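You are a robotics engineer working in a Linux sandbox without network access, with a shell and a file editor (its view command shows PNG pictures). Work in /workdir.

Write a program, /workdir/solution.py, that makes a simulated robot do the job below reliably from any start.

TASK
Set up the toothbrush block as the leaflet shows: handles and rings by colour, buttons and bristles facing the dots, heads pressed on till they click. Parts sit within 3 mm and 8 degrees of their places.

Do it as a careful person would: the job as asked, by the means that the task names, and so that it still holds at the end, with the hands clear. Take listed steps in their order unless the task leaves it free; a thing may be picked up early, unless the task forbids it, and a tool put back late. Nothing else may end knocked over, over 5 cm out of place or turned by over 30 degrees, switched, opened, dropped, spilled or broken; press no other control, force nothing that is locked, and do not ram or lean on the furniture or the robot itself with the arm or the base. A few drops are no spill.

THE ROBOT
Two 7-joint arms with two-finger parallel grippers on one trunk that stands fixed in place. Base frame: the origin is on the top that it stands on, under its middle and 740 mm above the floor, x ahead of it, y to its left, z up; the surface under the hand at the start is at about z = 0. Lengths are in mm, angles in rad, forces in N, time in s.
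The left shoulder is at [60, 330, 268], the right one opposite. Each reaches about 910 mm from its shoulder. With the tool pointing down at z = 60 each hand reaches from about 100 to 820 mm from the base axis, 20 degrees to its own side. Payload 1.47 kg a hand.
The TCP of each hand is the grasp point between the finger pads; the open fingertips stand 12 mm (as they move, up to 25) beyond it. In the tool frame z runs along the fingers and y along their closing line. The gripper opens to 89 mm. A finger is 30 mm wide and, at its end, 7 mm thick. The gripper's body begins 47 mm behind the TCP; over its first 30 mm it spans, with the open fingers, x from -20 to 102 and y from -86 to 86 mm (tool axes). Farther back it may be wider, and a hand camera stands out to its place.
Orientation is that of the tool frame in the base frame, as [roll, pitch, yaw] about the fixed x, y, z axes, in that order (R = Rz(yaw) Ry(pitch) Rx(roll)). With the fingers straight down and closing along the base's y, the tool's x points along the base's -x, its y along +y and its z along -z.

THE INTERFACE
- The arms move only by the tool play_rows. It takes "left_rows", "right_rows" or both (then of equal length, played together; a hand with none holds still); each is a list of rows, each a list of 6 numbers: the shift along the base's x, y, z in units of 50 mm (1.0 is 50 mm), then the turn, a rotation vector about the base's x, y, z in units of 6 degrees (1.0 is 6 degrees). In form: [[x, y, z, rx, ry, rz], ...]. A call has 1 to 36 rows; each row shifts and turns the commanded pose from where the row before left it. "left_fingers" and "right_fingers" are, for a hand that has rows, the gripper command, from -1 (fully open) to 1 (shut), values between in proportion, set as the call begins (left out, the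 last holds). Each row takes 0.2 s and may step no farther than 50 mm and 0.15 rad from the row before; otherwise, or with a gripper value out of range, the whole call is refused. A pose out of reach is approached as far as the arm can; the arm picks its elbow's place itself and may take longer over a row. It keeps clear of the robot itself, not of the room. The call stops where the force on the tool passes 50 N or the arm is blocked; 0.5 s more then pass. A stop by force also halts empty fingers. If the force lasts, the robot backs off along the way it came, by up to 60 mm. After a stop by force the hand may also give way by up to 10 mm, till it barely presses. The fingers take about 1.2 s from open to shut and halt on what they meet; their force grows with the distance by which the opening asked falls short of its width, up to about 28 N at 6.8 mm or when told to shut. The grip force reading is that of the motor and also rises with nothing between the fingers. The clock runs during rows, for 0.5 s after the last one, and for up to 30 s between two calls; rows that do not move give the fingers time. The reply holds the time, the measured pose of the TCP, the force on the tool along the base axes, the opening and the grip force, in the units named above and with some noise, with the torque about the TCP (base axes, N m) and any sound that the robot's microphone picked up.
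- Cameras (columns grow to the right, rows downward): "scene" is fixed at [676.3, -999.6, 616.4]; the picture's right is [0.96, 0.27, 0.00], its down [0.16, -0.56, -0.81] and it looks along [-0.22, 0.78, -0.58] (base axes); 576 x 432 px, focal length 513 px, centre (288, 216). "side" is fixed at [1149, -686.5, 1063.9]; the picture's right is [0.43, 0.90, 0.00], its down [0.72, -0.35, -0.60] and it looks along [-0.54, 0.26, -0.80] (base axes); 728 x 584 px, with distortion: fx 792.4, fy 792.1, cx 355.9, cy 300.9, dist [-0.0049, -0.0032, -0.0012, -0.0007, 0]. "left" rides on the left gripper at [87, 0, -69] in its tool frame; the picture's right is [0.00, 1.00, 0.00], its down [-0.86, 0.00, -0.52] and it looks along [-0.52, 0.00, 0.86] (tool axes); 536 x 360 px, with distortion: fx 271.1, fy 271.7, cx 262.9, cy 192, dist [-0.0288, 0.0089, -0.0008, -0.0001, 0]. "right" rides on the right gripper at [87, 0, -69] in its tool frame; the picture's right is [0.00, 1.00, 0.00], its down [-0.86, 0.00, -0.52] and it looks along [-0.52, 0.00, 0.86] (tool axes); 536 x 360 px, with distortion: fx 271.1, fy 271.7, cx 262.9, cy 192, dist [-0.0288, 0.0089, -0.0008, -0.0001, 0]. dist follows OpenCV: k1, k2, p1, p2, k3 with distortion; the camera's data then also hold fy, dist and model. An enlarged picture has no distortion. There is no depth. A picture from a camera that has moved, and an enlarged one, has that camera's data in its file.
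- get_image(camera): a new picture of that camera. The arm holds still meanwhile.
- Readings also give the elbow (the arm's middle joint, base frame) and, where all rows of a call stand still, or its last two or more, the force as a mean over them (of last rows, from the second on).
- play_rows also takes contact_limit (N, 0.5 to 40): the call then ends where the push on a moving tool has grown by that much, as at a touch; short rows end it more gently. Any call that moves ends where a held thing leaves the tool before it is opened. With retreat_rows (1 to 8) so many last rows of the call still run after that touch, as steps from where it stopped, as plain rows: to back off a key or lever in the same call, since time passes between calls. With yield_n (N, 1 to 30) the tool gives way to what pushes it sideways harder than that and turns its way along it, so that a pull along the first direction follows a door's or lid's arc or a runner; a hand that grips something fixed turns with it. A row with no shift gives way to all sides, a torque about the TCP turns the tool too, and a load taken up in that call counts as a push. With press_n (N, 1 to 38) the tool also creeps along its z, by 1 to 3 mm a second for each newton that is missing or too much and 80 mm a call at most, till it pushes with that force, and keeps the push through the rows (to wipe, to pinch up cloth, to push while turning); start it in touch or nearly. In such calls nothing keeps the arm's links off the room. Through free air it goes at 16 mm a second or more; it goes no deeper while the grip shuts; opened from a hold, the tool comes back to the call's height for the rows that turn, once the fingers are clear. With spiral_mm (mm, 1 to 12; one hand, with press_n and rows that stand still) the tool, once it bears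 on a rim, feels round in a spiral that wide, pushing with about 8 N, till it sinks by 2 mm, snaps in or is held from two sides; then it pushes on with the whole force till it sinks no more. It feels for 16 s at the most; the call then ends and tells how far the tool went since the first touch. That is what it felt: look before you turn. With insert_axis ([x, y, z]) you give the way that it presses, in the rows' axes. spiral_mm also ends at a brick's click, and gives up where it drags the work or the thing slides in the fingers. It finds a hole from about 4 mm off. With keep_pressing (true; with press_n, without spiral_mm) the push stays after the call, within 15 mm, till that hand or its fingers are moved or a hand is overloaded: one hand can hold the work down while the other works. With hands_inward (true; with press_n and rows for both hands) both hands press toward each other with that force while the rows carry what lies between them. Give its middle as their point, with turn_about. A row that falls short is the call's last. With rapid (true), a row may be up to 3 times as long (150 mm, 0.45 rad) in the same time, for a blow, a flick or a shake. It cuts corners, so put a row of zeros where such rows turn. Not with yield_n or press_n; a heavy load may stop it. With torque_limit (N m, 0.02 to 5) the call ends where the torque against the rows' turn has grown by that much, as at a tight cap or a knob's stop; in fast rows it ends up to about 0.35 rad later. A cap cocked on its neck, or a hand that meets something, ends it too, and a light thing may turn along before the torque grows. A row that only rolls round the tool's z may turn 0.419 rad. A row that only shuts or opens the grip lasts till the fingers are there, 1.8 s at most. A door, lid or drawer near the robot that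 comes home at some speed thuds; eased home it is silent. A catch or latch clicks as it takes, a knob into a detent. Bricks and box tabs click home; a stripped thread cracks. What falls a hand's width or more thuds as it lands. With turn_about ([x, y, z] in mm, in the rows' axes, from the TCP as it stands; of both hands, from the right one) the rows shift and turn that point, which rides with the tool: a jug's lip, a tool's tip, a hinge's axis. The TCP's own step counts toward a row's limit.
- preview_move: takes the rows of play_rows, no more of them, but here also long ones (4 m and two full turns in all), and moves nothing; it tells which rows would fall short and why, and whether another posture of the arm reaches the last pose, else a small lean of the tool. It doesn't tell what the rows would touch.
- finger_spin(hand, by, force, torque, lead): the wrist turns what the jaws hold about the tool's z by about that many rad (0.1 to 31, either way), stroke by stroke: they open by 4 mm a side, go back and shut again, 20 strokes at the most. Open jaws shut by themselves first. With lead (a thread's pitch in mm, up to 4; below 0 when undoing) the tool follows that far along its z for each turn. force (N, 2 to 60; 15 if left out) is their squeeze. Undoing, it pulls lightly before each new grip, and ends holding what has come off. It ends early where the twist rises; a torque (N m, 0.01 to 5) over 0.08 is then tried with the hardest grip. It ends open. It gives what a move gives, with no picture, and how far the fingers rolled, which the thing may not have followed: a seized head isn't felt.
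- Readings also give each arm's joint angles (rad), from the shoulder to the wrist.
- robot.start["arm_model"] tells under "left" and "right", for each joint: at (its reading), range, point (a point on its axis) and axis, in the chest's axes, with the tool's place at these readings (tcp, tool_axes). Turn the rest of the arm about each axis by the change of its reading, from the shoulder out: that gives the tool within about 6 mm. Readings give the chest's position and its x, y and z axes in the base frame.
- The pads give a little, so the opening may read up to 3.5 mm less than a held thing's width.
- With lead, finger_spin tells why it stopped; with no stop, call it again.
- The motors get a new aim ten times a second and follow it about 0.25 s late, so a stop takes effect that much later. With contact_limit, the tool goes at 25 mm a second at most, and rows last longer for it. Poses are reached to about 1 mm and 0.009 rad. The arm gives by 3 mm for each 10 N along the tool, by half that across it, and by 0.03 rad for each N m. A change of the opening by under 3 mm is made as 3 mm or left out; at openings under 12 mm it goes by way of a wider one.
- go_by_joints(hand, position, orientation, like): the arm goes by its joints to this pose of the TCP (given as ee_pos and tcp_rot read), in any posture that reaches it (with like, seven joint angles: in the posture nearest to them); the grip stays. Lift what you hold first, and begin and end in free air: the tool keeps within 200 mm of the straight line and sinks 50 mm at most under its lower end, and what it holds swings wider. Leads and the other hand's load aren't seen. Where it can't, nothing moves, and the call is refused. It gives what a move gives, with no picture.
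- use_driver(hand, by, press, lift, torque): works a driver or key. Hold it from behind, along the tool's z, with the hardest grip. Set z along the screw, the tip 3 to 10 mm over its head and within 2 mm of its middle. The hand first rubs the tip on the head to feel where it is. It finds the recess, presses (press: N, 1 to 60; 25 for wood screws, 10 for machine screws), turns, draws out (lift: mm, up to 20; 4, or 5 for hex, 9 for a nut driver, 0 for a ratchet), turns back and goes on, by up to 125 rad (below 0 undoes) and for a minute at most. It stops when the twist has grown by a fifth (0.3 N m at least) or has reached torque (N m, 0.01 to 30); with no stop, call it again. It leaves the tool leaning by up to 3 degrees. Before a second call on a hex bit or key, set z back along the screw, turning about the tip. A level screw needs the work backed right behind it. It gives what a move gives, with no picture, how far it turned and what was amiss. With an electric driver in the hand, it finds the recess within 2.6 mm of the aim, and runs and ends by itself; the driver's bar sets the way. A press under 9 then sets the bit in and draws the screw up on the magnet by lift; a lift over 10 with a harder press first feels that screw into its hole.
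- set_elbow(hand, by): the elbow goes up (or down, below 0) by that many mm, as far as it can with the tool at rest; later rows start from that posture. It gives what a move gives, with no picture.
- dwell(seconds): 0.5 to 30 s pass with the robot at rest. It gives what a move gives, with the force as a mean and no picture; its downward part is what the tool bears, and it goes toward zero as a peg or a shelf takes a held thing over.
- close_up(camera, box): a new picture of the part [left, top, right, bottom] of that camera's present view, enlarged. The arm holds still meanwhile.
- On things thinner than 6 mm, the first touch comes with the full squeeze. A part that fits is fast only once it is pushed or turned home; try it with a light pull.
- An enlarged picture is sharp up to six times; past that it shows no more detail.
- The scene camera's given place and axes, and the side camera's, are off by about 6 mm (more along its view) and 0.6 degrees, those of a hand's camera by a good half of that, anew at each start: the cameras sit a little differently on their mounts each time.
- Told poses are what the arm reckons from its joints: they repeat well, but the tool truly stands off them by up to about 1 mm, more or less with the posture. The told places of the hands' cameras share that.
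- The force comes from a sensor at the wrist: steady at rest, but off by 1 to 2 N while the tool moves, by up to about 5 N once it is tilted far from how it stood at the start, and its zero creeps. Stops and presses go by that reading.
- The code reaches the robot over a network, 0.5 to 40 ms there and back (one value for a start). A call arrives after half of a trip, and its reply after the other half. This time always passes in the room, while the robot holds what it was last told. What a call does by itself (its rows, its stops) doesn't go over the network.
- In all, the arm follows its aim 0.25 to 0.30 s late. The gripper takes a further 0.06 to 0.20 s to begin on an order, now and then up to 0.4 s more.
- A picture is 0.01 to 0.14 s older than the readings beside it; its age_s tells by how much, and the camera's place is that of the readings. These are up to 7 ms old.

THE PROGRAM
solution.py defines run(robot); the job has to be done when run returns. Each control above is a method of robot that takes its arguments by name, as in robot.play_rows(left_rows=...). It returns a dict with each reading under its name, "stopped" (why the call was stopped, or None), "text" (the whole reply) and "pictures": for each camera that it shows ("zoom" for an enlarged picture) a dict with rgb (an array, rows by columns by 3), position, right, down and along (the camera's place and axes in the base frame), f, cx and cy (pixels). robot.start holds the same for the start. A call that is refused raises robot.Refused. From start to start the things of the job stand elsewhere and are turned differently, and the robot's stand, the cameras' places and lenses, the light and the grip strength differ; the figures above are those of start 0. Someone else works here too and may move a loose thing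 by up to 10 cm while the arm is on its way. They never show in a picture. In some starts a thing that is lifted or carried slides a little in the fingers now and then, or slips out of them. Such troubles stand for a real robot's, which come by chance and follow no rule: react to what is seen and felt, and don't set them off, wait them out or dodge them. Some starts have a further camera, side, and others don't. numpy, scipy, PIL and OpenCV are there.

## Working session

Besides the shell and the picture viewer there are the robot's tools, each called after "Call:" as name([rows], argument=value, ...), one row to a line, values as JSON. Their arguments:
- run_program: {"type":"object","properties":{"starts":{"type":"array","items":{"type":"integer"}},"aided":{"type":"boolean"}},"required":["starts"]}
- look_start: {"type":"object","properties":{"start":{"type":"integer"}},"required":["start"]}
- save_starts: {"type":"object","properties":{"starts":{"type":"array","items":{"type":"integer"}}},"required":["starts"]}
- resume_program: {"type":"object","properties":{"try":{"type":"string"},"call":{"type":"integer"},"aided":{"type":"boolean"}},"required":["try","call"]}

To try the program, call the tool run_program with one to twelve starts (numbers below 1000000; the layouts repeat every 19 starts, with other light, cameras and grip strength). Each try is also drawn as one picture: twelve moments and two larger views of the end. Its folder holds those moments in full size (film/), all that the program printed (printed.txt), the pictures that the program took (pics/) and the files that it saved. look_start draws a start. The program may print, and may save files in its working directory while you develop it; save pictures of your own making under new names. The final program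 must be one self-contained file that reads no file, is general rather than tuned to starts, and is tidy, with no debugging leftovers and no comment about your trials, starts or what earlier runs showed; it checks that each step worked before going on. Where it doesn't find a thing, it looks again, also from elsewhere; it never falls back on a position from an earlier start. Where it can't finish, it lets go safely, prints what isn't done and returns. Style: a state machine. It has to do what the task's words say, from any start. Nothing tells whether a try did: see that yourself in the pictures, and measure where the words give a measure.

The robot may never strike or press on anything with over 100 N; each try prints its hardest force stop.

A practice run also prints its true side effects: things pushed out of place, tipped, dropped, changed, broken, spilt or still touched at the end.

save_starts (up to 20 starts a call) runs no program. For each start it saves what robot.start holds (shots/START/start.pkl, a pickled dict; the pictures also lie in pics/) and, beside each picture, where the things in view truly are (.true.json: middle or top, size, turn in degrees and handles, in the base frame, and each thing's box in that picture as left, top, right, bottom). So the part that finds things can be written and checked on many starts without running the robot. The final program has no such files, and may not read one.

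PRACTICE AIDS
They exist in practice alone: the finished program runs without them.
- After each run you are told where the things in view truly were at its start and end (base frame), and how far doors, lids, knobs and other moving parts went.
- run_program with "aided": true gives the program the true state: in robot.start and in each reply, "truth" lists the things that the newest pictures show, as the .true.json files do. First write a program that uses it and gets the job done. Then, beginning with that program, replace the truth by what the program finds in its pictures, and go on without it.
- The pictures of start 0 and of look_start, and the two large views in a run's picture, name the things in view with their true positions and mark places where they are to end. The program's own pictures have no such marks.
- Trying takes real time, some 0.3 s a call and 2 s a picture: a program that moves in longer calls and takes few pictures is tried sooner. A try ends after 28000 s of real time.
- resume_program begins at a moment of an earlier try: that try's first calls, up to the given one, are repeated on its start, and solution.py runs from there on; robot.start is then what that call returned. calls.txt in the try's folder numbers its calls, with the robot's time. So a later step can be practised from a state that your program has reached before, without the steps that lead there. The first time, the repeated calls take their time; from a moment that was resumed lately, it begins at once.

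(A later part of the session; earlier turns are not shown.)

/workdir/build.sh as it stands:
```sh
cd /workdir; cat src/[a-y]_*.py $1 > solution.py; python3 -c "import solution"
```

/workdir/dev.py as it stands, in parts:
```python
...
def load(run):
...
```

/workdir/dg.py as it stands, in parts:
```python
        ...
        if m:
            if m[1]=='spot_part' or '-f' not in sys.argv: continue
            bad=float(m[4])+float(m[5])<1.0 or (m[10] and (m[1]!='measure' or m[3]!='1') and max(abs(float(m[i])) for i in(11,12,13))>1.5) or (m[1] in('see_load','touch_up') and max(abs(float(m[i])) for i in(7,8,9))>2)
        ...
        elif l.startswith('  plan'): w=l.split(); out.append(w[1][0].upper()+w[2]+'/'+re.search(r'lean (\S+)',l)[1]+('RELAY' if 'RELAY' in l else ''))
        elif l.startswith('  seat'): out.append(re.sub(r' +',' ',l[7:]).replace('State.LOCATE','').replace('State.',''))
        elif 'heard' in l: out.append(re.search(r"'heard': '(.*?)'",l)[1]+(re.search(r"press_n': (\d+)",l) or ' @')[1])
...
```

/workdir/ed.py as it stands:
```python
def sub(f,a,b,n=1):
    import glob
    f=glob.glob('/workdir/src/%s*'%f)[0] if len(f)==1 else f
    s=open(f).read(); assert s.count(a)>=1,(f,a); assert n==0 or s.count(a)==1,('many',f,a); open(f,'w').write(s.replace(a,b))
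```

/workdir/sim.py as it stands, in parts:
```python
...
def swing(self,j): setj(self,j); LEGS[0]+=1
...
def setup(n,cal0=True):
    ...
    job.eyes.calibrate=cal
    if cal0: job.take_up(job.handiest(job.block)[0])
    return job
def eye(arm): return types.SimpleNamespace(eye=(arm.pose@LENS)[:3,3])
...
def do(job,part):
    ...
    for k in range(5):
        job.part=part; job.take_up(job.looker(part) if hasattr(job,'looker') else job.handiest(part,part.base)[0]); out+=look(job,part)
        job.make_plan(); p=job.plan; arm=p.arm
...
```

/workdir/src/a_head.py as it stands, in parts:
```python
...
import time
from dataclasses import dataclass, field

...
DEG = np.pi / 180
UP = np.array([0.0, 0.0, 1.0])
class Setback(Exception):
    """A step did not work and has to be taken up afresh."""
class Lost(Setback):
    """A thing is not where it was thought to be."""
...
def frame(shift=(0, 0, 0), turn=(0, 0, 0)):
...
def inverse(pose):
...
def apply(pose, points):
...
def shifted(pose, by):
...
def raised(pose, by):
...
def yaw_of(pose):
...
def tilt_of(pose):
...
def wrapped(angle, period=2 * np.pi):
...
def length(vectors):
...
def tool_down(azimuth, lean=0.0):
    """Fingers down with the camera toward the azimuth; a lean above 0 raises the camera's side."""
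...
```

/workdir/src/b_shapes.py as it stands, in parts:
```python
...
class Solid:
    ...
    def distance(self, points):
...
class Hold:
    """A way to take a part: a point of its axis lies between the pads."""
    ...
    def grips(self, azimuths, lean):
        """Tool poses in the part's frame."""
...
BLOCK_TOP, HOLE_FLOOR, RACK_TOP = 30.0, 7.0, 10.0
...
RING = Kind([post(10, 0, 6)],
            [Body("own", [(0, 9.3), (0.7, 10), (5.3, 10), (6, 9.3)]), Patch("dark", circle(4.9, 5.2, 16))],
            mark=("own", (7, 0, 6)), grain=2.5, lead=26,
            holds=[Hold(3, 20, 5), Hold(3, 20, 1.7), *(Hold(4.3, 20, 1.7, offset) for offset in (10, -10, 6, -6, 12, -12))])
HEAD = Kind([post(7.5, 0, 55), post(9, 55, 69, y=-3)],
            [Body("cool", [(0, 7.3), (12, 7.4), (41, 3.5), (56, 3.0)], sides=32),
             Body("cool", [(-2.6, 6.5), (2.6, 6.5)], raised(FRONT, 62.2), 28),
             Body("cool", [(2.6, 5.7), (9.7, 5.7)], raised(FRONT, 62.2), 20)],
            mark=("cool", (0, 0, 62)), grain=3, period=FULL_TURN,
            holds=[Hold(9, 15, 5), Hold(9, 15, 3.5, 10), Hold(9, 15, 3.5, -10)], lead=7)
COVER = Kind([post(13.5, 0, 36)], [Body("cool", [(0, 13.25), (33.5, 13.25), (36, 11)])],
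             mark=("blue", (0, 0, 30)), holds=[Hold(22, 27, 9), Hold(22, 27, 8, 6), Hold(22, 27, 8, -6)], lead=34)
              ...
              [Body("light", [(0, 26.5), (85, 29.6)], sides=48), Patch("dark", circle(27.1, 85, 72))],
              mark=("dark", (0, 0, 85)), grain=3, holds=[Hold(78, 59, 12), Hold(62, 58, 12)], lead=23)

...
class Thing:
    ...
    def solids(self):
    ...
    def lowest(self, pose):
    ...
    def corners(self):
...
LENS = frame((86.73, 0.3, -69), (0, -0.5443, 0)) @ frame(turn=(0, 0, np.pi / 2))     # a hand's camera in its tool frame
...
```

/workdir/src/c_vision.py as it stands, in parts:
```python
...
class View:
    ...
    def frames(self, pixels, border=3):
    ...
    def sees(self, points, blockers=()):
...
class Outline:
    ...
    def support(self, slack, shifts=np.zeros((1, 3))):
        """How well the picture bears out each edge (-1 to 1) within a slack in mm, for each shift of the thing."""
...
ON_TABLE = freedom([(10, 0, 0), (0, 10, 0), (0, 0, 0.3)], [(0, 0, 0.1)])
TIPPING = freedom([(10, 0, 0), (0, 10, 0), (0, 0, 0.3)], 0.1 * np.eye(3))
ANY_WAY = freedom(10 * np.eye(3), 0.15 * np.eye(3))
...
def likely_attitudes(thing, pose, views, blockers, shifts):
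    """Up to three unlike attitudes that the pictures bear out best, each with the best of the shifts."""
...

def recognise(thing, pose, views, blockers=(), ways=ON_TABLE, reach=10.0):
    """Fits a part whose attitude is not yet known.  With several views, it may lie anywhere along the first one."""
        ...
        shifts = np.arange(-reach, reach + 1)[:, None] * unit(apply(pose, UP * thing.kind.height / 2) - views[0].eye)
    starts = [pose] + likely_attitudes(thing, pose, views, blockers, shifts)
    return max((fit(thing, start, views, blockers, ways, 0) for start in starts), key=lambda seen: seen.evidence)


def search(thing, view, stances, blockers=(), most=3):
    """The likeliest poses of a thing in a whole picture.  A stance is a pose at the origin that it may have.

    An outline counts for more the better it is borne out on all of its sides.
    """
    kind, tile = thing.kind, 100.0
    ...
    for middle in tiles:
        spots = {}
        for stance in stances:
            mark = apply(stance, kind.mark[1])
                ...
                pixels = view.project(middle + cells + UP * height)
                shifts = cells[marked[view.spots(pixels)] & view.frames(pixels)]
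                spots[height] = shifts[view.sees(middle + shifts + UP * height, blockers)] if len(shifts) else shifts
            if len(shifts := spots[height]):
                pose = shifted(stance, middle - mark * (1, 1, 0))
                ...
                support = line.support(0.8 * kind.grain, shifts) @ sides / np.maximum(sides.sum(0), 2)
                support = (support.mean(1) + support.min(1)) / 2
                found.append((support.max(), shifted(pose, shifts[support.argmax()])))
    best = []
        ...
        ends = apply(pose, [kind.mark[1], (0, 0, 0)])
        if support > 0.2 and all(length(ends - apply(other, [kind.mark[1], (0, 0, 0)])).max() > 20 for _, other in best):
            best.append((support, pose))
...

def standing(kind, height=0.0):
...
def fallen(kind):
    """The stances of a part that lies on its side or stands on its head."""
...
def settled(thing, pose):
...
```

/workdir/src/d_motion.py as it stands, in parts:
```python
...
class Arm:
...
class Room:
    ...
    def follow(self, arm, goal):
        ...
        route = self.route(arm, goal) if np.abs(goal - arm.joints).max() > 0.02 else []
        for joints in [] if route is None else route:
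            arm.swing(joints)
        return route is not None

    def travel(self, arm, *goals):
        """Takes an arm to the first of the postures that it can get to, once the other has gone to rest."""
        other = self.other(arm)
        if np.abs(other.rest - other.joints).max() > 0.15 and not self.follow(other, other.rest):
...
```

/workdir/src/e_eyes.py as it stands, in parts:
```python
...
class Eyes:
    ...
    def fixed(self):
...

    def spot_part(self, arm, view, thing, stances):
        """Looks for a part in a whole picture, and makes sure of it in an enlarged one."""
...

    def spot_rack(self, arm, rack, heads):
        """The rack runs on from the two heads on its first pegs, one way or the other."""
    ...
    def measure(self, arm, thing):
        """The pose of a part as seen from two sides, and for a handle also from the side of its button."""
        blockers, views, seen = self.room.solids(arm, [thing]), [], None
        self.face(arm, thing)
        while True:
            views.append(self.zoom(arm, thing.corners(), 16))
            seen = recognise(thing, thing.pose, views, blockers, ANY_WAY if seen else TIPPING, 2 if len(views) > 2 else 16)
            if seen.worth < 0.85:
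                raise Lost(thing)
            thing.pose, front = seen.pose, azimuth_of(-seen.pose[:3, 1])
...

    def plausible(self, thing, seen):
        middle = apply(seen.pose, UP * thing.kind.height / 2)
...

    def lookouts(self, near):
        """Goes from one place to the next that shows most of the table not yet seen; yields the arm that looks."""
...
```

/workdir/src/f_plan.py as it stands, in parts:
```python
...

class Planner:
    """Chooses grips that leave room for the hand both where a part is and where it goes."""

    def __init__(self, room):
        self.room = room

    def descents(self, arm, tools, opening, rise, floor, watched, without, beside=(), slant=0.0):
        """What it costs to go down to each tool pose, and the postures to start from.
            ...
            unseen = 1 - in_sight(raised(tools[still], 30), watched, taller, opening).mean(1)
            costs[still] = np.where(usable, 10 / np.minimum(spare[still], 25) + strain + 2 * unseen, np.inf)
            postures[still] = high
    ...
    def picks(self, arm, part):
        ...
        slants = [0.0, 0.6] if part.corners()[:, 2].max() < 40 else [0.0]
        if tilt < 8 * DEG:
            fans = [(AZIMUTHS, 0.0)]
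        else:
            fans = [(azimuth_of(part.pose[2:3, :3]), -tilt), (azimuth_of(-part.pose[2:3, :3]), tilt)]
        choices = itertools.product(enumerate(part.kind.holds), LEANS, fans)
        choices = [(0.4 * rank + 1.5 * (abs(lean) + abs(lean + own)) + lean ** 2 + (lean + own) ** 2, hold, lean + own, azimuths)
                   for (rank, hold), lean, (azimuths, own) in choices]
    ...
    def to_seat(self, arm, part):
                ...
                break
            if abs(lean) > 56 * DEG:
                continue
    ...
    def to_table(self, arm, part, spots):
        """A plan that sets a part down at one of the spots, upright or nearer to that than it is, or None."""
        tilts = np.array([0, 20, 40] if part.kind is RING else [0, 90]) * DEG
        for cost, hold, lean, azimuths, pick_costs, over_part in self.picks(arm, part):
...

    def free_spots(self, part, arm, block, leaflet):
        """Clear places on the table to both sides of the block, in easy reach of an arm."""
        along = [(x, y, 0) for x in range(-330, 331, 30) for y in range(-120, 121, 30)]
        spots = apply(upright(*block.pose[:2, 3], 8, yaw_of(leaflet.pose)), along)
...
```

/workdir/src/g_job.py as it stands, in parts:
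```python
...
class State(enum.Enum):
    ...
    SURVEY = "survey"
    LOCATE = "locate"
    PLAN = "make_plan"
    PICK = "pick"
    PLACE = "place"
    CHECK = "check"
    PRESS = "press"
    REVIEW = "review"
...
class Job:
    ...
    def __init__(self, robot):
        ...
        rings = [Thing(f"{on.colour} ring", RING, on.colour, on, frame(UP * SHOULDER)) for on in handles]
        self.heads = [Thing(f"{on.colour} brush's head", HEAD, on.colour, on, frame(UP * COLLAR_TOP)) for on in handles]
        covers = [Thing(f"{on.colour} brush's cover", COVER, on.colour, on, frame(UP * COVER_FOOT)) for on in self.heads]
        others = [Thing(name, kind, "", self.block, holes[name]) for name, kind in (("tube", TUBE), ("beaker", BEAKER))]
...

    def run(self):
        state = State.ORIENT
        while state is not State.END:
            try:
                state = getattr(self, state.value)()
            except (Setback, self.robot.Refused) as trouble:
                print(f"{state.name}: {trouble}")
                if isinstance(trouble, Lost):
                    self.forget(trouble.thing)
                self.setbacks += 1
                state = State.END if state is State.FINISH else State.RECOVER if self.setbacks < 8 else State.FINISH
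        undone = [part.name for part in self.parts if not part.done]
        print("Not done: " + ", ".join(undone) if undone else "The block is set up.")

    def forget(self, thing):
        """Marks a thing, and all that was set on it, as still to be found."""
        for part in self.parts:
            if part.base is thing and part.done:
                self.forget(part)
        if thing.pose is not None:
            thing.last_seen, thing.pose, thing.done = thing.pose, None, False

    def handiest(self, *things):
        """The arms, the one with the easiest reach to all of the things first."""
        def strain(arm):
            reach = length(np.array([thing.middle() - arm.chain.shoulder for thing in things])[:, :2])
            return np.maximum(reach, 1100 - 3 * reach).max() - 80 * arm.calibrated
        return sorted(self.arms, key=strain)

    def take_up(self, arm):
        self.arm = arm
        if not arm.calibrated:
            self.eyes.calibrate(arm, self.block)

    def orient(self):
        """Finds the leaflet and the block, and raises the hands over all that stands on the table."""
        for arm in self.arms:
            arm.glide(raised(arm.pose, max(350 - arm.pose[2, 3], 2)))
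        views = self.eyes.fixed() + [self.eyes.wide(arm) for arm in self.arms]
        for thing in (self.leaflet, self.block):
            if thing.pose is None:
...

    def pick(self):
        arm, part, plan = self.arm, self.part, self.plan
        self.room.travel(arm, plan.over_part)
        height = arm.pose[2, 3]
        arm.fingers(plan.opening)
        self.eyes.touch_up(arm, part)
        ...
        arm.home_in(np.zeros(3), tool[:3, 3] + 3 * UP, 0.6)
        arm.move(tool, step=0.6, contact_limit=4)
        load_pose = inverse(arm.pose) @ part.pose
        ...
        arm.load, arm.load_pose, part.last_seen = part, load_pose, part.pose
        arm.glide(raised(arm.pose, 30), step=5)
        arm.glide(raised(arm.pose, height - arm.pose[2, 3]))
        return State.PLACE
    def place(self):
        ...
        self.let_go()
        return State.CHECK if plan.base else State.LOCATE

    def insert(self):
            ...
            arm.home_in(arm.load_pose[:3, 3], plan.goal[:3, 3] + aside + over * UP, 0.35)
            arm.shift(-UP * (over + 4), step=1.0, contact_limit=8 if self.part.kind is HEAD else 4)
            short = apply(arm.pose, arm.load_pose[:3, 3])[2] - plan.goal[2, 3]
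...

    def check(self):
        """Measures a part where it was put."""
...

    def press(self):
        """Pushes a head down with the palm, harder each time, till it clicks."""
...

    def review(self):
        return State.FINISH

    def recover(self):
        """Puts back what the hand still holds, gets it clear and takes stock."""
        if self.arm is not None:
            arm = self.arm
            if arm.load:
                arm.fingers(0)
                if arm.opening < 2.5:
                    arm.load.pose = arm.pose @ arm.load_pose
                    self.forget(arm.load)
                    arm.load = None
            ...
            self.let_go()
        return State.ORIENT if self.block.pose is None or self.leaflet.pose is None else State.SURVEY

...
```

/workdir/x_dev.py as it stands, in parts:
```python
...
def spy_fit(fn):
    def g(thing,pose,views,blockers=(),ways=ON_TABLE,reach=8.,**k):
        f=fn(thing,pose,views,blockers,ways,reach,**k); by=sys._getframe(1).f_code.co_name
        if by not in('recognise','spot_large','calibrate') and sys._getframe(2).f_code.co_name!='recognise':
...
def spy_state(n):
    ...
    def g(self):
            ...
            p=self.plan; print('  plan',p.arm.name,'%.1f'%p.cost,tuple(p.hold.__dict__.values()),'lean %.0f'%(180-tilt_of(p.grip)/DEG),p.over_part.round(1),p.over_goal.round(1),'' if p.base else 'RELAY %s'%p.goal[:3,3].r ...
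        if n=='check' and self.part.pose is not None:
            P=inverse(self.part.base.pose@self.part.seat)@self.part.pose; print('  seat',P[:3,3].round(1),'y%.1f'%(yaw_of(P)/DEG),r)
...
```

View /workdir/pics/m.png

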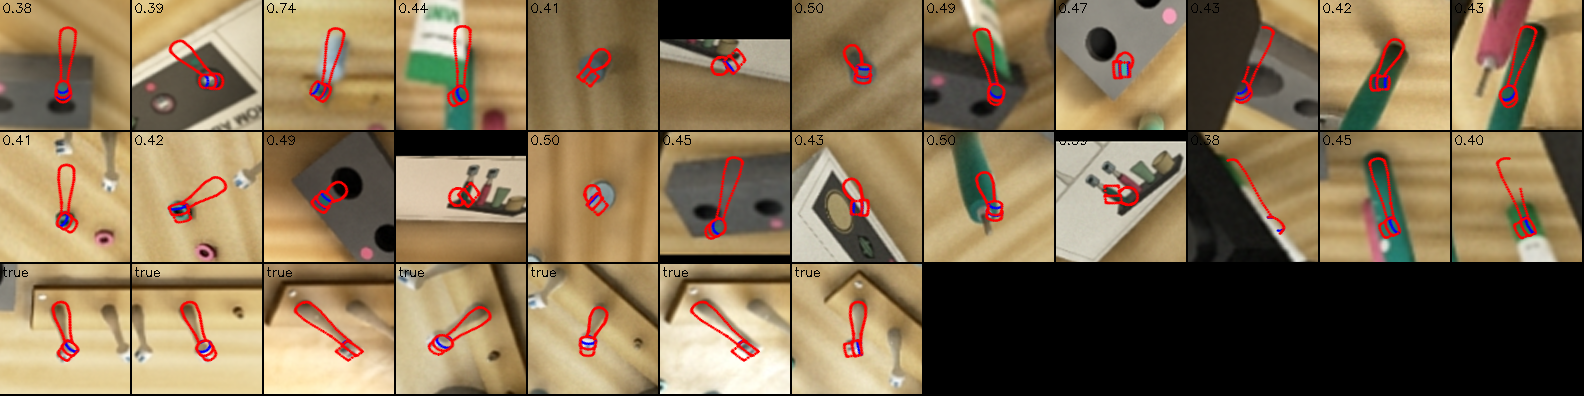

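```bash
cd /workdir && python3 - <<'E'
from ed import sub
def cut(f,a,b,new):
    import glob
    f=glob.glob('/workdir/src/%s*'%f)[0]; s=open(f).read(); i=s.index(a); j=s.index(b,i) if b else len(s)
    open(f,'w').write(s[:i]+new+s[j:])
import inspect
open('ed.py','a').write('''
def cut(f,a,b,new):
    import glob
    f=glob.glob('/workdir/src/%s*'%f)[0]; s=open(f).read(); i=s.index(a); j=s.index(b,i) if b else len(s)
    open(f,'w').write(s[:i]+new+s[j:])
''')
# ---- vision
sub('c','''    An outline counts for more the better it is borne out on all of its sides.
''','''    An outline counts for more the better it is borne out on all of its sides, and for less
    where a thing behind it may be what the picture shows.
''')
sub('c','''                support = (support.mean(1) + support.min(1)) / 2
''','''                support = (support.mean(1) + support.min(1)) / 2 - 0.15 * backed[height]
''')
sub('c','''                shifts = cells[marked[view.spots(pixels)] & view.frames(pixels)]
                spots[height] = shifts[view.sees(middle + shifts + UP * height, blockers)] if len(shifts) else shifts
''','''                spots[height] = shifts = cells[marked[view.spots(pixels)] & view.frames(pixels)]
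                if len(shifts):
                    rays = middle + shifts + UP * height - view.eye
                    seen, free = view.sees(view.eye + [rays, rays * view.eye[2] / (view.eye[2] - height)], blockers)
                    spots[height], backed[height] = shifts[seen], ~free[seen]
''')
sub('c','        spots = {}\n','        spots, backed = {}, {}\n')
sub('c','support > 0.2 and','support > 0.22 and')
sub('c','ways=ON_TABLE, reach=10.0):','ways=ON_TABLE, reach=10.0, expected=()):')
sub('c','starts = [pose] + likely_attitudes(thing, pose, views, blockers, shifts)','starts = [pose, *expected, *likely_attitudes(thing, pose, views, blockers, shifts)]')
# ---- eyes
cut('e','    def spot_part','    def spot_rack','''    def spot_parts(self, arm, view, alike, stances):
        """Looks for parts that look alike in a whole picture, and makes sure of each in an enlarged one."""
        wanted = [part for part in alike if part.pose is None]
        for _, pose in search(alike[0], view, stances, self.room.solids(arm), 4) if wanted else ():
            part, blockers = wanted[0], self.room.solids(arm)
            close = self.zoom(arm, apply(pose, part.kind.corners), 14)
            seen = recognise(part, pose, [close], blockers, TIPPING if part.kind is RING or tilt_of(pose) else ON_TABLE)
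            middle = apply(seen.pose, UP * part.kind.height / 2)
            if (seen.share > 0.6 and seen.worth > (1.4 if part.kind is RING else 1.2)
                    and all(solid.distance(middle) > 2 for solid in blockers)):
                wanted.pop(0).pose = seen.pose
                if not wanted:
                    return

''')
cut('e','    def plausible','    def lookouts','''    def confirm(self, arm, thing):
        """Makes sure that a thing still is where it was; looks from up to three sides."""
        blockers, views = self.room.solids(arm, [thing]), []
        in_view = in_sight(arm.pose[None], thing.corners(), blockers, arm.opening).mean() >= 0.5
        for _ in range(3):
            if views or not in_view or length((arm.pose @ LENS)[:3, 3] - thing.middle()) > 450:
                self.face(arm, thing, views)
            views.append(self.zoom(arm, thing.corners(), 12))
            seen = fit(thing, thing.pose, views[-1:], blockers, reach=4)
            if seen.worth > 1.05:
                return seen.pose
        raise Lost(thing)

''')
sub('e','''        blockers, views, seen = self.room.solids(arm, [thing]), [], None
''','''        blockers, expected, views, seen = self.room.solids(arm, [thing]), [thing.pose], [], None
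''')
sub('e','''            seen = recognise(thing, thing.pose, views, blockers, ANY_WAY if seen else TIPPING, 2 if len(views) > 2 else 16)
''','''            seen = recognise(thing, thing.pose, views, blockers, ANY_WAY if seen else TIPPING,
                             2 if len(views) > 2 else 16, expected)
''')
# ---- motion
sub('d','''        for joints in [] if route is None else route:
            arm.swing(joints)
        return route is not None
''','''        try:
            for joints in [] if route is None else route:
                arm.swing(joints)
        except arm.robot.Refused:
            return False
        return route is not None
''')
sub('b','holds=[Hold(78, 59, 12), Hold(62, 58, 12)]','holds=[Hold(78, 59, 12), Hold(62, 58, 12), Hold(40, 56, 10)]')
# ---- planner
sub('f','''        self.room = room
''','''        self.room = room
        self.failed = []    # plans that did not work; like ones are put last
''')
sub('f','''            costs[still] = np.where(usable, 10 / np.minimum(spare[still], 25) + strain + 2 * unseen, np.inf)''',
'''            tried = sum(np.exp(-2 * length(high - posture) ** 2) for plan in self.failed if plan.arm is arm
                        for posture in (plan.over_part, plan.over_goal))
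            costs[still] = np.where(usable, 10 / np.minimum(spare[still], 25) + strain + 2 * unseen + tried, np.inf)''')
sub('f','''        if tilt < 8 * DEG:
            fans = [(AZIMUTHS, 0.0)]
''','''        if np.sin(tilt) < 0.14:
            fans = [(AZIMUTHS, np.pi * round(tilt / np.pi))]
''')
sub('f','if abs(lean) > 56 * DEG:','if abs(lean) > MOST_LEAN:')
sub('f','\n\n\nclass Planner:','\nMOST_LEAN = 58 * DEG\n\n\nclass Planner:')
cut('f','        tilts = np.array([0, 20','    def free_spots','''        picks = sorted(itertools.islice(self.picks(arm, part), 40), key=lambda pick: pick[0] + pick[4].min())
        tilts = np.array([0, 20, 40] if part.kind is RING else [0, 90] if tilt_of(part.pose) > 1 else [0]) * DEG
        for tilt, (cost, hold, lean, azimuths, pick_costs, over_part), spot in itertools.product(tilts, picks, spots):
            if abs(abs(lean) - tilt) > MOST_LEAN:
                continue
            i = pick_costs.argmin()
            grip = hold.grips(azimuths, lean)[i]
            goals = np.array([tool_down(azimuth, lean - np.sign(lean) * tilt) for azimuth in AZIMUTHS]) @ inverse(grip)
            middles = goals[:, :3, 3] + goals[:, :3, 2] * part.kind.height / 2
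            goals = shifted(goals, (spot - middles) * (1, 1, 0) - UP * part.lowest(goals[0]))
            costs, over_goal = self.descents(arm, goals @ grip, hold.width + FINGER_PLAY, CRUISE, 0, spot[None], [part])
            for j in np.argsort(costs)[:np.isfinite(costs).sum():3]:
                if tilt < 1 or any(abs(pick[2]) < MOST_LEAN for pick in self.picks(arm, replace(part, pose=goals[j]))):
                    return Plan(cost + pick_costs[i] + costs[j] + 5, arm, hold, grip, over_part[i], over_goal[j],
                                None, goals[j])
        return None

''')
sub('f','hold, lean + own, azimuths)','hold, wrapped(lean + own), azimuths)')
sub('a','import dataclass, field','import dataclass, replace')
# ---- job
sub('g','''    LOCATE = "locate"
''','''    MEASURE = "measure"
''')
sub('g','''    CHECK = "check"
''','')
sub('g','''HEAD, on.colour, on, frame(UP * COLLAR_TOP)) for on in handles]
        covers = [Thing(f"{on.colour} brush's cover", COVER, on.colour, on,''','''HEAD, "", on, frame(UP * COLLAR_TOP)) for on in handles]
        covers = [Thing(f"{on.base.colour} brush's cover", COVER, "", on,''')
cut('g','    def run(self)','    def pick(self)','''    def run(self):
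        state = State.ORIENT
        while state is not State.END:
            try:
                state = getattr(self, state.value)()
            except (Setback, self.robot.Refused) as trouble:
                print(f"{state.name}: {trouble}")
                if isinstance(trouble, Lost):
                    self.forget(trouble.thing)
                elif state in (State.PICK, State.PLACE):
                    self.planner.failed.append(self.plan)
                self.setbacks += 1
                state = State.END if state is State.FINISH else State.RECOVER if self.setbacks < 10 else State.FINISH
        undone = [part.name for part in self.parts if not part.done]
        print("Not done: " + ", ".join(undone) if undone else "The block is set up.")

    def forget(self, thing):
        """Marks a thing as still to be found, and with a part all that was set on it."""
        for part in self.parts:
            if part.done and part.base is thing is not self.block:
                self.forget(part)
        if thing.pose is not None:
            thing.last_seen, thing.pose, thing.done = thing.pose, None, False

    def take_up(self, *things):
        """Chooses the arm that is nearer to the things, with a liking for one whose camera is calibrated."""
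        def reach(arm):
            return max(length((thing.middle() - arm.chain.shoulder)[:2]) for thing in things) - 120 * arm.calibrated
        return self.use(min(self.arms, key=reach))

    def use(self, arm):
        self.arm = arm
        if not arm.calibrated:
            self.eyes.calibrate(arm, self.block)
        return arm

    def orient(self):
        """Raises the hands over all that stands on the table, and finds the leaflet and the block."""
        for arm in self.arms:
            arm.shift(UP * max(350 - arm.pose[2, 3], 2))
            if self.setbacks:
                self.room.follow(arm, np.append(arm.joints[:6], wrapped(arm.joints[6] + 1.8, 5.6)))
        views = self.eyes.fixed() + [self.eyes.wide(arm) for arm in self.arms]
        for thing in (self.leaflet, self.block):
            if thing.pose is None:
                self.eyes.spot_large(thing, views)
            if thing.pose is None:
                raise Setback(f"the {thing.name} is not in sight")
        self.room.fence(self.leaflet)
        self.room.choose_rests()
        for arm in self.arms:
            arm.calibrated = False
        self.reseat()
        self.take_up(self.block)
        self.reseat()
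        return State.SURVEY

    def reseat(self):
        """What stands in the block has gone along with it."""
        for part in self.parts:
            if part.done:
                part.pose = part.base.pose @ part.seat

    def survey(self):
        """Looks for every part whose place is not known: where it was, at its seat, and then all over the table."""
        for part in self.parts:
            if part.pose is None and part.last_seen is not None:
                self.look_at(part, [part.last_seen] + [part.base.pose @ part.seat for _ in range(part.base.ready)])
        missing = sorted((part for part in self.parts if part.pose is None), key=lambda part: part.kind is HEAD)
        if missing:
            near = self.block.pose if missing[0].last_seen is None else missing[0].last_seen
            for count, arm in enumerate(self.eyes.lookouts(near[:3, 3] * (1, 1, 0))):
                view = self.eyes.wide(arm)
                for (kind, _), (*alike,) in itertools.groupby(missing, lambda part: (part.kind, part.colour)):
                    if count < 4 and alike[0].last_seen is None:
                        self.eyes.spot_parts(arm, view, alike, standing(kind, RACK_TOP * (kind is HEAD)))
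                        continue
                    for level in (0, RACK_TOP, BLOCK_TOP):
                        self.eyes.spot_parts(arm, view, alike, raised(standing(kind) + fallen(kind), level))
                missing = [part for part in missing if part.pose is None]
                if not missing:
                    break
            else:
                self.setbacks += 2
                raise Setback("not found: " + ", ".join(part.name for part in missing))
        if self.rack.pose is None:
            self.eyes.spot_rack(self.take_up(*self.heads), self.rack, self.heads)
        self.room.choose_rests()
        return State.MEASURE

    def look_at(self, part, poses):
        """Gives a part the first of the poses at which the pictures show it."""
        for pose in poses:
            part.pose = pose
            try:
                part.pose = self.eyes.confirm(self.take_up(part), part)
                return
            except Lost:
                part.pose = None

    def measure(self):
        """Measures the part that the leaflet names next, and decides what it still needs."""
        part = self.part = next((part for part in self.parts if not part.done), None)
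        if part is None:
            return State.REVIEW
        pose, goal = self.eyes.measure(self.take_up(part, part.base), part), part.base.pose @ part.seat
        part.pose = settled(part, pose)
        miss = apply(pose, UP * part.kind.height / 2) - apply(goal, UP * part.kind.height / 2)
        turn = abs(wrapped(yaw_of(pose) - yaw_of(self.block.pose), part.kind.period)) if part.kind.period else 0
        if length(miss[:2]) < 5 and miss[2] < -4:
            raise Lost(part)
        if part.kind is HEAD:
            in_place = length(miss[:2]) < 5 and miss[2] < CLICK_TRAVEL + 3 and (part.clicked or turn < 6 * DEG)
        else:
            in_place = length(miss) < 2.8 and turn < 4 * DEG and tilt_of(pose) < 7 * DEG
        if not in_place:
            part.attempts += 1
            return State.PLAN if part.attempts < 10 else State.FINISH
        if part.kind is HEAD and not part.clicked:
            return State.PRESS
        part.done, self.setbacks, self.planner.failed = True, 0, []
        return State.MEASURE

    def make_plan(self):
        """Plans to take the part to its place or, failing that, to where it can be taken better."""
        spots, plans = self.planner.free_spots(self.part, self.block, self.leaflet), []
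        for arm in (self.arm, self.room.other(self.arm)):
            if not plans or plans[0].cost > 5:
                plan = self.planner.to_seat(arm, self.part) or self.planner.to_table(arm, self.part, spots)
                plans += [plan] * bool(plan)
        if not plans:
            raise Setback(f"there is no way to take the {self.part.name}")
        self.plan = min(plans, key=lambda plan: plan.cost + 1.5 * (plan.arm is not self.arm))
        self.use(self.plan.arm)
        return State.PICK

''')
sub('g','''[part.last_seen] + [part.base.pose @ part.seat for _ in range(part.base.ready)])''','''[part.last_seen] + ([part.base.pose @ part.seat] if part.attempts and part.base.pose is not None else []))''')
sub('g','        arm.move(tool, step=0.6, contact_limit=4)','        arm.move(raised(tool, -1), step=0.6, contact_limit=3)')
sub('g','''        height = arm.pose[2, 3]
''','''        over = arm.pose
''')
sub('g','''        arm.glide(raised(arm.pose, 30), step=5)
        arm.glide(raised(arm.pose, height - arm.pose[2, 3]))''','''        arm.glide(raised(arm.pose, LIFT_OFF + 4), step=4)
        arm.glide(shifted(arm.pose, (over - arm.pose)[:3, 3]))''')
sub('g','        return State.CHECK if plan.base else State.LOCATE','        return State.MEASURE')
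sub('g','contact_limit=8 if self.part.kind is HEAD else 4','contact_limit=4')
cut('g','    def check(self)','    def press(self)','')
sub('g','        return State.CHECK','        return State.MEASURE')
cut('g','    def review(self)','    def recover(self)','''    def review(self):
        """Makes sure that every thing still is where it was last measured."""
        self.eyes.confirm(self.take_up(self.block), self.block)
        for part in self.parts:
            if part.pose is not None:
                try:
                    self.eyes.confirm(self.take_up(part), part)
                except Lost:
                    self.forget(part)
        return State.FINISH if all(part.done for part in self.parts) else State.SURVEY

''')
sub('g','''        return State.ORIENT if self.block.pose is None or self.leaflet.pose is None else State.SURVEY''','''        oriented = self.block.pose is not None and any(arm.calibrated for arm in self.arms)
        return State.REVIEW if oriented else State.ORIENT''')
sub('f','''def free_spots(self, part, arm, block, leaflet):
        """Clear places on the table to both sides of the block, in easy reach of an arm."""
''','''def free_spots(self, part, block, leaflet):
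        """Clear places on the table to both sides of the block, in easy reach of the arm that is nearer to it."""
        arm = min(self.room.arms, key=lambda arm: length(block.middle() - arm.chain.shoulder))
''')
sub('x_dev.py',"if n=='check' and self.part.pose is not None:","if n=='measure' and self.part and self.part.pose is not None and length((self.part.base.pose@self.part.seat-self.part.pose)[:3,3])<30:")
sub('sim.py','job.take_up(job.handiest(job.block)[0])','job.take_up(job.block)')
sub('sim.py',"job.take_up(job.looker(part) if hasattr(job,'looker') else job.handiest(part,part.base)[0])",'job.take_up(part,part.base)')
sub('dg.py',"'spot_part'","'spot_parts'"); sub('dg.py','State.LOCATE','State.MEASURE')
E
sh build.sh x_dev.py; export OMP_NUM_THREADS=1 OPENBLAS_NUM_THREADS=1; (python3 sim.py 0 1 2 3 4 5 6 7 8 9 > /tmp/a.txt 2>&1 & python3 sim.py 10 11 12 13 14 15 16 17 18 > /tmp/b.txt 2>&1; wait); cat /tmp/a.txt /tmp/b.txt | grep -E "FAIL|>|/[5-9]\.|/1[0-9]\.|rror|File"
```

```text
1 L0/24/2.5 L0/0/0.9 L2/24/4.2 L2/12/5.4 L0/12/2.8 L0/12/2.9 L0/0/0.8 R0/12/1.5 L1/12/2.3 R0/0/1.4 33s
7 L0/0/0.9 L0/0/0.8 L1/0/3.3 L5/8/15.3>L2/20/2.3 L0/12/2.8 L0/12/3.0 L0/24/2.4 L0/0/0.8 L3/24/5.7 L0/45/6.1 75s
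11 R0/0/0.9 R1/12/7.9 R2/0/2.1 R1/0/1.2 R0/0/2.2 R0/0/2.2 R0/0/0.8 R1/0/1.6 R1/12/2.6 R0/0/0.9 33s
14 R0/0/0.9 R0/0/0.9 R1/0/1.2 R1/0/1.7 R0/0/2.2 R0/0/2.2 R0/0/0.8 R0/0/0.9 R3/35/8.7 R0/0/1.2 22s
15 L0/0/0.9 L0/0/0.8 L3/24/11.1 L2/12/3.8 L0/0/2.2 L0/0/2.3 L0/24/2.4 L1/0/1.5 L1/12/2.3 L0/0/1.0 41s
```

Call:
run_program(starts=[1,3,9,11,14,15], aided=true)

```text
start 1: the program ran to its end; ended at 117 s after 63 calls; force stops 0; side effects: none; picture: runs/015_start1/film.png
truly, at the start (base frame, mm): toothbrush block middle [262.0, 82.0, 15.0], turned -129.0 degrees; teal toothbrush handle middle [165.0, 242.0, 79.0], turned -33.0 degrees; teal marker ring middle [83.0, -179.0, 3.0], turned -155.0 degrees; brush cover middle [390.0, -181.0, 18.0], turned -14.0 degrees; pink toothbrush handle middle [308.0, 378.0, 79.0], turned -91.0 degrees; pink marker ring middle [143.0, -188.0, 3.0], turned 36.0 degrees; brush cover middle [243.0, -425.0, 18.0], turned -105.0 degrees; rinsing beaker middle [310.0, -330.0, 43.0], turned -100.0 degrees; mint toothpaste tube middle [259.0, 316.0, 65.0], turned 90.0 degrees; brush head middle [209.0, -155.0, 44.0], turned -120.0 degrees; brush head middle [209.0, -206.0, 44.0], turned -55.0 degrees; leaflet middle [558.0, 59.0, 133.0], turned -92.0 degrees
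truly, at the end (base frame, mm): toothbrush block middle [262.0, 82.0, 15.0], turned -129.0 degrees; teal toothbrush handle middle [165.0, 242.0, 79.0], turned -33.0 degrees; teal marker ring middle [83.0, -179.0, 3.0], turned -155.0 degrees; brush cover middle [390.0, -181.0, 18.0], turned -14.0 degrees; pink toothbrush handle middle [308.0, 378.0, 79.0], turned -91.0 degrees; pink marker ring middle [143.0, -188.0, 3.0], turned 36.0 degrees; brush cover middle [243.0, -425.0, 18.0], turned -105.0 degrees; rinsing beaker middle [310.0, -330.0, 43.0], turned -100.0 degrees; mint toothpaste tube middle [259.0, 316.0, 65.0], turned 90.0 degrees; brush head middle [209.0, -155.0, 44.0], turned -120.0 degrees; brush head middle [209.0, -206.0, 44.0], turned -55.0 degrees; leaflet middle [558.0, 59.0, 133.0], turned -92.0 degrees

start 3: the program ran to its end; ended at 124 s after 68 calls; force stops 0; side effects: none; picture: runs/015_start3/film.png
truly, at the start (base frame, mm): toothbrush block middle [319.0, 182.0, 15.0], turned -112.0 degrees; teal toothbrush handle middle [193.0, 241.0, 79.0], turned -64.0 degrees; teal marker ring middle [90.0, -165.0, 3.0], turned -118.0 degrees; brush cover middle [435.0, -113.0, 18.0], turned -118.0 degrees; pink toothbrush handle middle [227.0, 396.0, 79.0], turned -112.0 degrees; pink marker ring middle [100.0, -214.0, 3.0], turned 7.0 degrees; brush cover middle [321.0, -311.0, 18.0], turned 176.0 degrees; rinsing beaker middle [157.0, 43.0, 43.0], turned 35.0 degrees; mint toothpaste tube middle [241.0, 455.0, 65.0], turned -104.0 degrees; brush head middle [209.0, -55.0, 44.0], turned -120.0 degrees; brush head middle [209.0, -106.0, 44.0], turned -55.0 degrees; leaflet middle [554.0, 268.0, 133.0], turned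 -88.0 degrees
truly, at the end (base frame, mm): toothbrush block middle [319.0, 182.0, 15.0], turned -112.0 degrees; teal toothbrush handle middle [193.0, 241.0, 79.0], turned -64.0 degrees; teal marker ring middle [90.0, -165.0, 3.0], turned -118.0 degrees; brush cover middle [435.0, -113.0, 18.0], turned -118.0 degrees; pink toothbrush handle middle [227.0, 396.0, 79.0], turned -112.0 degrees; pink marker ring middle [100.0, -214.0, 3.0], turned 7.0 degrees; brush cover middle [321.0, -311.0, 18.0], turned 176.0 degrees; rinsing beaker middle [157.0, 43.0, 43.0], turned 35.0 degrees; mint toothpaste tube middle [241.0, 455.0, 65.0], turned -104.0 degrees; brush head middle [209.0, -55.0, 44.0], turned -120.0 degrees; brush head middle [209.0, -106.0, 44.0], turned -55.0 degrees; leaflet middle [554.0, 268.0, 133.0], turned -88.0 degrees

start 9: the program ran to its end; ended at 85 s after 40 calls; force stops 0; side effects: none; picture: runs/015_start9/film.png
truly, at the start (base frame, mm): toothbrush block middle [375.0, 230.0, 15.0], turned 54.0 degrees; teal toothbrush handle middle [529.0, 337.0, 79.0], turned -73.0 degrees; teal marker ring middle [100.0, 176.0, 3.0], turned 20.0 degrees; brush cover middle [248.0, 39.0, 18.0], turned 9.0 degrees; pink toothbrush handle middle [587.0, 290.0, 79.0], turned -180.0 degrees; pink marker ring middle [175.0, -58.0, 3.0], turned 104.0 degrees; brush cover middle [34.0, 141.0, 18.0], turned 110.0 degrees; rinsing beaker middle [243.0, -134.0, 43.0], turned -6.0 degrees; mint toothpaste tube middle [687.0, 354.0, 65.0], turned 71.0 degrees; brush head middle [180.0, 96.0, 44.0], turned -165.0 degrees; brush head middle [144.0, 60.0, 44.0], turned -100.0 degrees; leaflet middle [629.0, 35.0, 133.0], turned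 -141.0 degrees
truly, at the end (base frame, mm): toothbrush block middle [375.0, 230.0, 15.0], turned 54.0 degrees; teal toothbrush handle middle [529.0, 337.0, 79.0], turned -73.0 degrees; teal marker ring middle [100.0, 176.0, 3.0], turned 20.0 degrees; brush cover middle [248.0, 39.0, 18.0], turned 9.0 degrees; pink toothbrush handle middle [587.0, 290.0, 79.0], turned -180.0 degrees; pink marker ring middle [175.0, -58.0, 3.0], turned 104.0 degrees; brush cover middle [34.0, 141.0, 18.0], turned 110.0 degrees; rinsing beaker middle [243.0, -134.0, 43.0], turned -6.0 degrees; mint toothpaste tube middle [687.0, 354.0, 65.0], turned 71.0 degrees; brush head middle [180.0, 96.0, 44.0], turned -165.0 degrees; brush head middle [144.0, 60.0, 44.0], turned -100.0 degrees; leaflet middle [629.0, 35.0, 133.0], turned -141.0 degrees

start 11: the program ran to its end; ended at 100 s after 54 calls; force stops 0; side effects: none; picture: runs/015_start11/film.png
truly, at the start (base frame, mm): toothbrush block middle [287.0, -203.0, 15.0], turned 152.0 degrees; teal toothbrush handle middle [187.0, 9.0, 79.0], turned -38.0 degrees; teal marker ring middle [460.0, -378.0, 3.0], turned 173.0 degrees; brush cover middle [665.0, -324.0, 18.0], turned 59.0 degrees; pink toothbrush handle middle [95.0, -15.0, 79.0], turned -82.0 degrees; pink marker ring middle [368.0, -532.0, 3.0], turned -34.0 degrees; brush cover middle [492.0, -211.0, 18.0], turned -147.0 degrees; rinsing beaker middle [265.0, -455.0, 43.0], turned 56.0 degrees; mint toothpaste tube middle [125.0, 122.0, 65.0], turned -117.0 degrees; brush head middle [399.0, -385.0, 44.0], turned -75.0 degrees; brush head middle [435.0, -421.0, 44.0], turned -10.0 degrees; leaflet middle [510.0, -30.0, 133.0],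 turned -46.0 degrees
truly, at the end (base frame, mm): toothbrush block middle [287.0, -203.0, 15.0], turned 152.0 degrees; teal toothbrush handle middle [187.0, 9.0, 79.0], turned -38.0 degrees; teal marker ring middle [460.0, -378.0, 3.0], turned 173.0 degrees; brush cover middle [665.0, -324.0, 18.0], turned 59.0 degrees; pink toothbrush handle middle [95.0, -15.0, 79.0], turned -82.0 degrees; pink marker ring middle [368.0, -532.0, 3.0], turned -34.0 degrees; brush cover middle [492.0, -211.0, 18.0], turned -147.0 degrees; rinsing beaker middle [265.0, -455.0, 43.0], turned 56.0 degrees; mint toothpaste tube middle [125.0, 122.0, 65.0], turned -117.0 degrees; brush head middle [399.0, -385.0, 44.0], turned -75.0 degrees; brush head middle [435.0, -421.0, 44.0], turned -10.0 degrees; leaflet middle [510.0, -30.0, 133.0], turned -46.0 degrees

start 14: the program ran to its end; ended at 103 s after 52 calls; force stops 0; side effects: none; picture: runs/015_start14/film.png
truly, at the start (base frame, mm): toothbrush block middle [322.0, -157.0, 15.0], turned -164.0 degrees; teal toothbrush handle middle [275.0, -23.0, 79.0], turned -44.0 degrees; teal marker ring middle [415.0, -467.0, 3.0], turned 106.0 degrees; brush cover middle [523.0, -550.0, 18.0], turned 69.0 degrees; pink toothbrush handle middle [159.0, -4.0, 79.0], turned -45.0 degrees; pink marker ring middle [559.0, -502.0, 13.0], turned -48.0 degrees; brush cover middle [483.0, -249.0, 18.0], turned -171.0 degrees; rinsing beaker middle [548.0, -319.0, 43.0], turned 64.0 degrees; mint toothpaste tube middle [63.0, -219.0, 65.0], turned -154.0 degrees; brush head middle [470.0, -385.0, 44.0], turned -75.0 degrees; brush head middle [506.0, -421.0, 44.0], turned -10.0 degrees; leaflet middle [621.0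, -31.0, 133.0], turned -41.0 degrees
truly, at the end (base frame, mm): toothbrush block middle [322.0, -157.0, 15.0], turned -164.0 degrees; teal toothbrush handle middle [275.0, -23.0, 79.0], turned -44.0 degrees; teal marker ring middle [415.0, -467.0, 3.0], turned 106.0 degrees; brush cover middle [523.0, -550.0, 18.0], turned 69.0 degrees; pink toothbrush handle middle [159.0, -4.0, 79.0], turned -45.0 degrees; pink marker ring middle [559.0, -502.0, 13.0], turned -48.0 degrees; brush cover middle [483.0, -249.0, 18.0], turned -171.0 degrees; rinsing beaker middle [548.0, -319.0, 43.0], turned 64.0 degrees; mint toothpaste tube middle [63.0, -219.0, 65.0], turned -154.0 degrees; brush head middle [470.0, -385.0, 44.0], turned -75.0 degrees; brush head middle [506.0, -421.0, 44.0], turned -10.0 degrees; leaflet middle [621.0, -31.0, 133.0], turned -41.0 degrees

start 15: the program ran to its end; ended at 95 s after 51 calls; force stops 0; side effects: none; picture: runs/015_start15/film.png
truly, at the start (base frame, mm): toothbrush block middle [412.0, 294.0, 15.0], turned 125.0 degrees; teal toothbrush handle middle [430.0, 418.0, 79.0], turned -101.0 degrees; teal marker ring middle [88.0, 25.0, 13.0], turned -137.0 degrees; brush cover middle [208.0, 302.0, 18.0], turned -57.0 degrees; pink toothbrush handle middle [440.0, 489.0, 79.0], turned -163.0 degrees; pink marker ring middle [27.0, 109.0, 3.0], turned 75.0 degrees; brush cover middle [149.0, -57.0, 18.0], turned 103.0 degrees; rinsing beaker middle [189.0, -122.0, 43.0], turned 38.0 degrees; mint toothpaste tube middle [611.0, 323.0, 65.0], turned 116.0 degrees; brush head middle [180.0, 96.0, 44.0], turned -165.0 degrees; brush head middle [144.0, 60.0, 44.0], turned -100.0 degrees; leaflet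 middle [574.0, 18.0, 133.0], turned -122.0 degrees
truly, at the end (base frame, mm): toothbrush block middle [412.0, 294.0, 15.0], turned 125.0 degrees; teal toothbrush handle middle [430.0, 418.0, 79.0], turned -101.0 degrees; teal marker ring middle [88.0, 25.0, 13.0], turned -137.0 degrees; brush cover middle [208.0, 302.0, 18.0], turned -57.0 degrees; pink toothbrush handle middle [440.0, 489.0, 79.0], turned -163.0 degrees; pink marker ring middle [27.0, 109.0, 3.0], turned 75.0 degrees; brush cover middle [149.0, -57.0, 18.0], turned 103.0 degrees; rinsing beaker middle [189.0, -122.0, 43.0], turned 38.0 degrees; mint toothpaste tube middle [611.0, 323.0, 65.0], turned 116.0 degrees; brush head middle [180.0, 96.0, 44.0], turned -165.0 degrees; brush head middle [144.0, 60.0, 44.0], turned -100.0 degrees
```

```bash
cd /workdir; python3 dg.py '015_*' -f | cut -c1-900
```

```text
== runs/015_start1

  !Traceback (most recent call last):
  !  File "solution.py", line 1701, in run
  !  File "solution.py", line 1384, in run
  !  File "solution.py", line 1691, in g
  !  File "solution.py", line 1485, in measure
  !  File "solution.py", line 1101, in measure
  !TypeError: spy_fit.<locals>.g() takes from 3 to 6 positional arguments but 7 were given
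== runs/015_start11

  !Traceback (most recent call last):
  !  File "solution.py", line 1701, in run
  !  File "solution.py", line 1384, in run
  !  File "solution.py", line 1691, in g
  !  File "solution.py", line 1485, in measure
  !  File "solution.py", line 1101, in measure
  !TypeError: spy_fit.<locals>.g() takes from 3 to 6 positional arguments but 7 were given
== runs/015_start14

  !Traceback (most recent call last):
  !  File "solution.py", line 1701, in run
  !  File "solution.py", line 1384, in run
  !  File "solution.py", line 1691, in g
  !  File "solution.py", line 1485, in measure
  !  File "solution.py", line 1101, in measure
  !TypeError: spy_fit.<locals>.g() takes from 3 to 6 positional arguments but 7 were given
== runs/015_start15

  !Traceback (most recent call last):
  !  File "solution.py", line 1701, in run
  !  File "solution.py", line 1384, in run
  !  File "solution.py", line 1691, in g
  !  File "solution.py", line 1485, in measure
  !  File "solution.py", line 1101, in measure
  !TypeError: spy_fit.<locals>.g() takes from 3 to 6 positional arguments but 7 were given
== runs/015_start3

  !Traceback (most recent call last):
  !  File "solution.py", line 1701, in run
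  !  File "solution.py", line 1384, in run
  !  File "solution.py", line 1691, in g
  !  File "solution.py", line 1485, in measure
  !  File "solution.py", line 1101, in measure
  !TypeError: spy_fit.<locals>.g() takes from 3 to 6 positional arguments but 7 were given
== runs/015_start9

  !Traceback (most recent call last):
  !  File "solution.py", line 1701, in run
  !  File "solution.py", line 1384, in run
  !  File "solution.py", line 1691, in g
  !  File "solution.py", line 1485, in measure
  !  File "solution.py", line 1101, in measure
  !TypeError: spy_fit.<locals>.g() takes from 3 to 6 positional arguments but 7 were given
```

```bash
cd /workdir && python3 - <<'E'
from ed import sub
sub('x_dev.py','reach=8.,**k):','reach=8.,*a,**k):'); sub('x_dev.py','ways,reach,**k)','ways,reach,*a,**k)')
sub('dg.py','|Traceback|\\w+Error|  File','|\\w+Error')
E
sh build.sh x_dev.py; rm -rf runs/015_*; python3 - <<'E'
import solution as S, dev, numpy as np
e=[e for e in dev.load('014_start7') if e['by']=='measure' and e['name'].startswith('pink b') and 'head' in e['name']][-2:]
P=e[0]['pose']
for x in e:
    f=dev.recognise(x['thing'],P,x['views'],x['blockers'],x['ways'],16,[e[0]['pose']]); P=f.pose
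    print(round(f.painted,2),round(f.sharp,2),dev.yaw_of(P)/dev.DEG,x['truth']['yaw'])
E
```

```text
0.26 0.86 159.65672927151297 160.0
0.44 0.84 160.4867272441748 160.0
```

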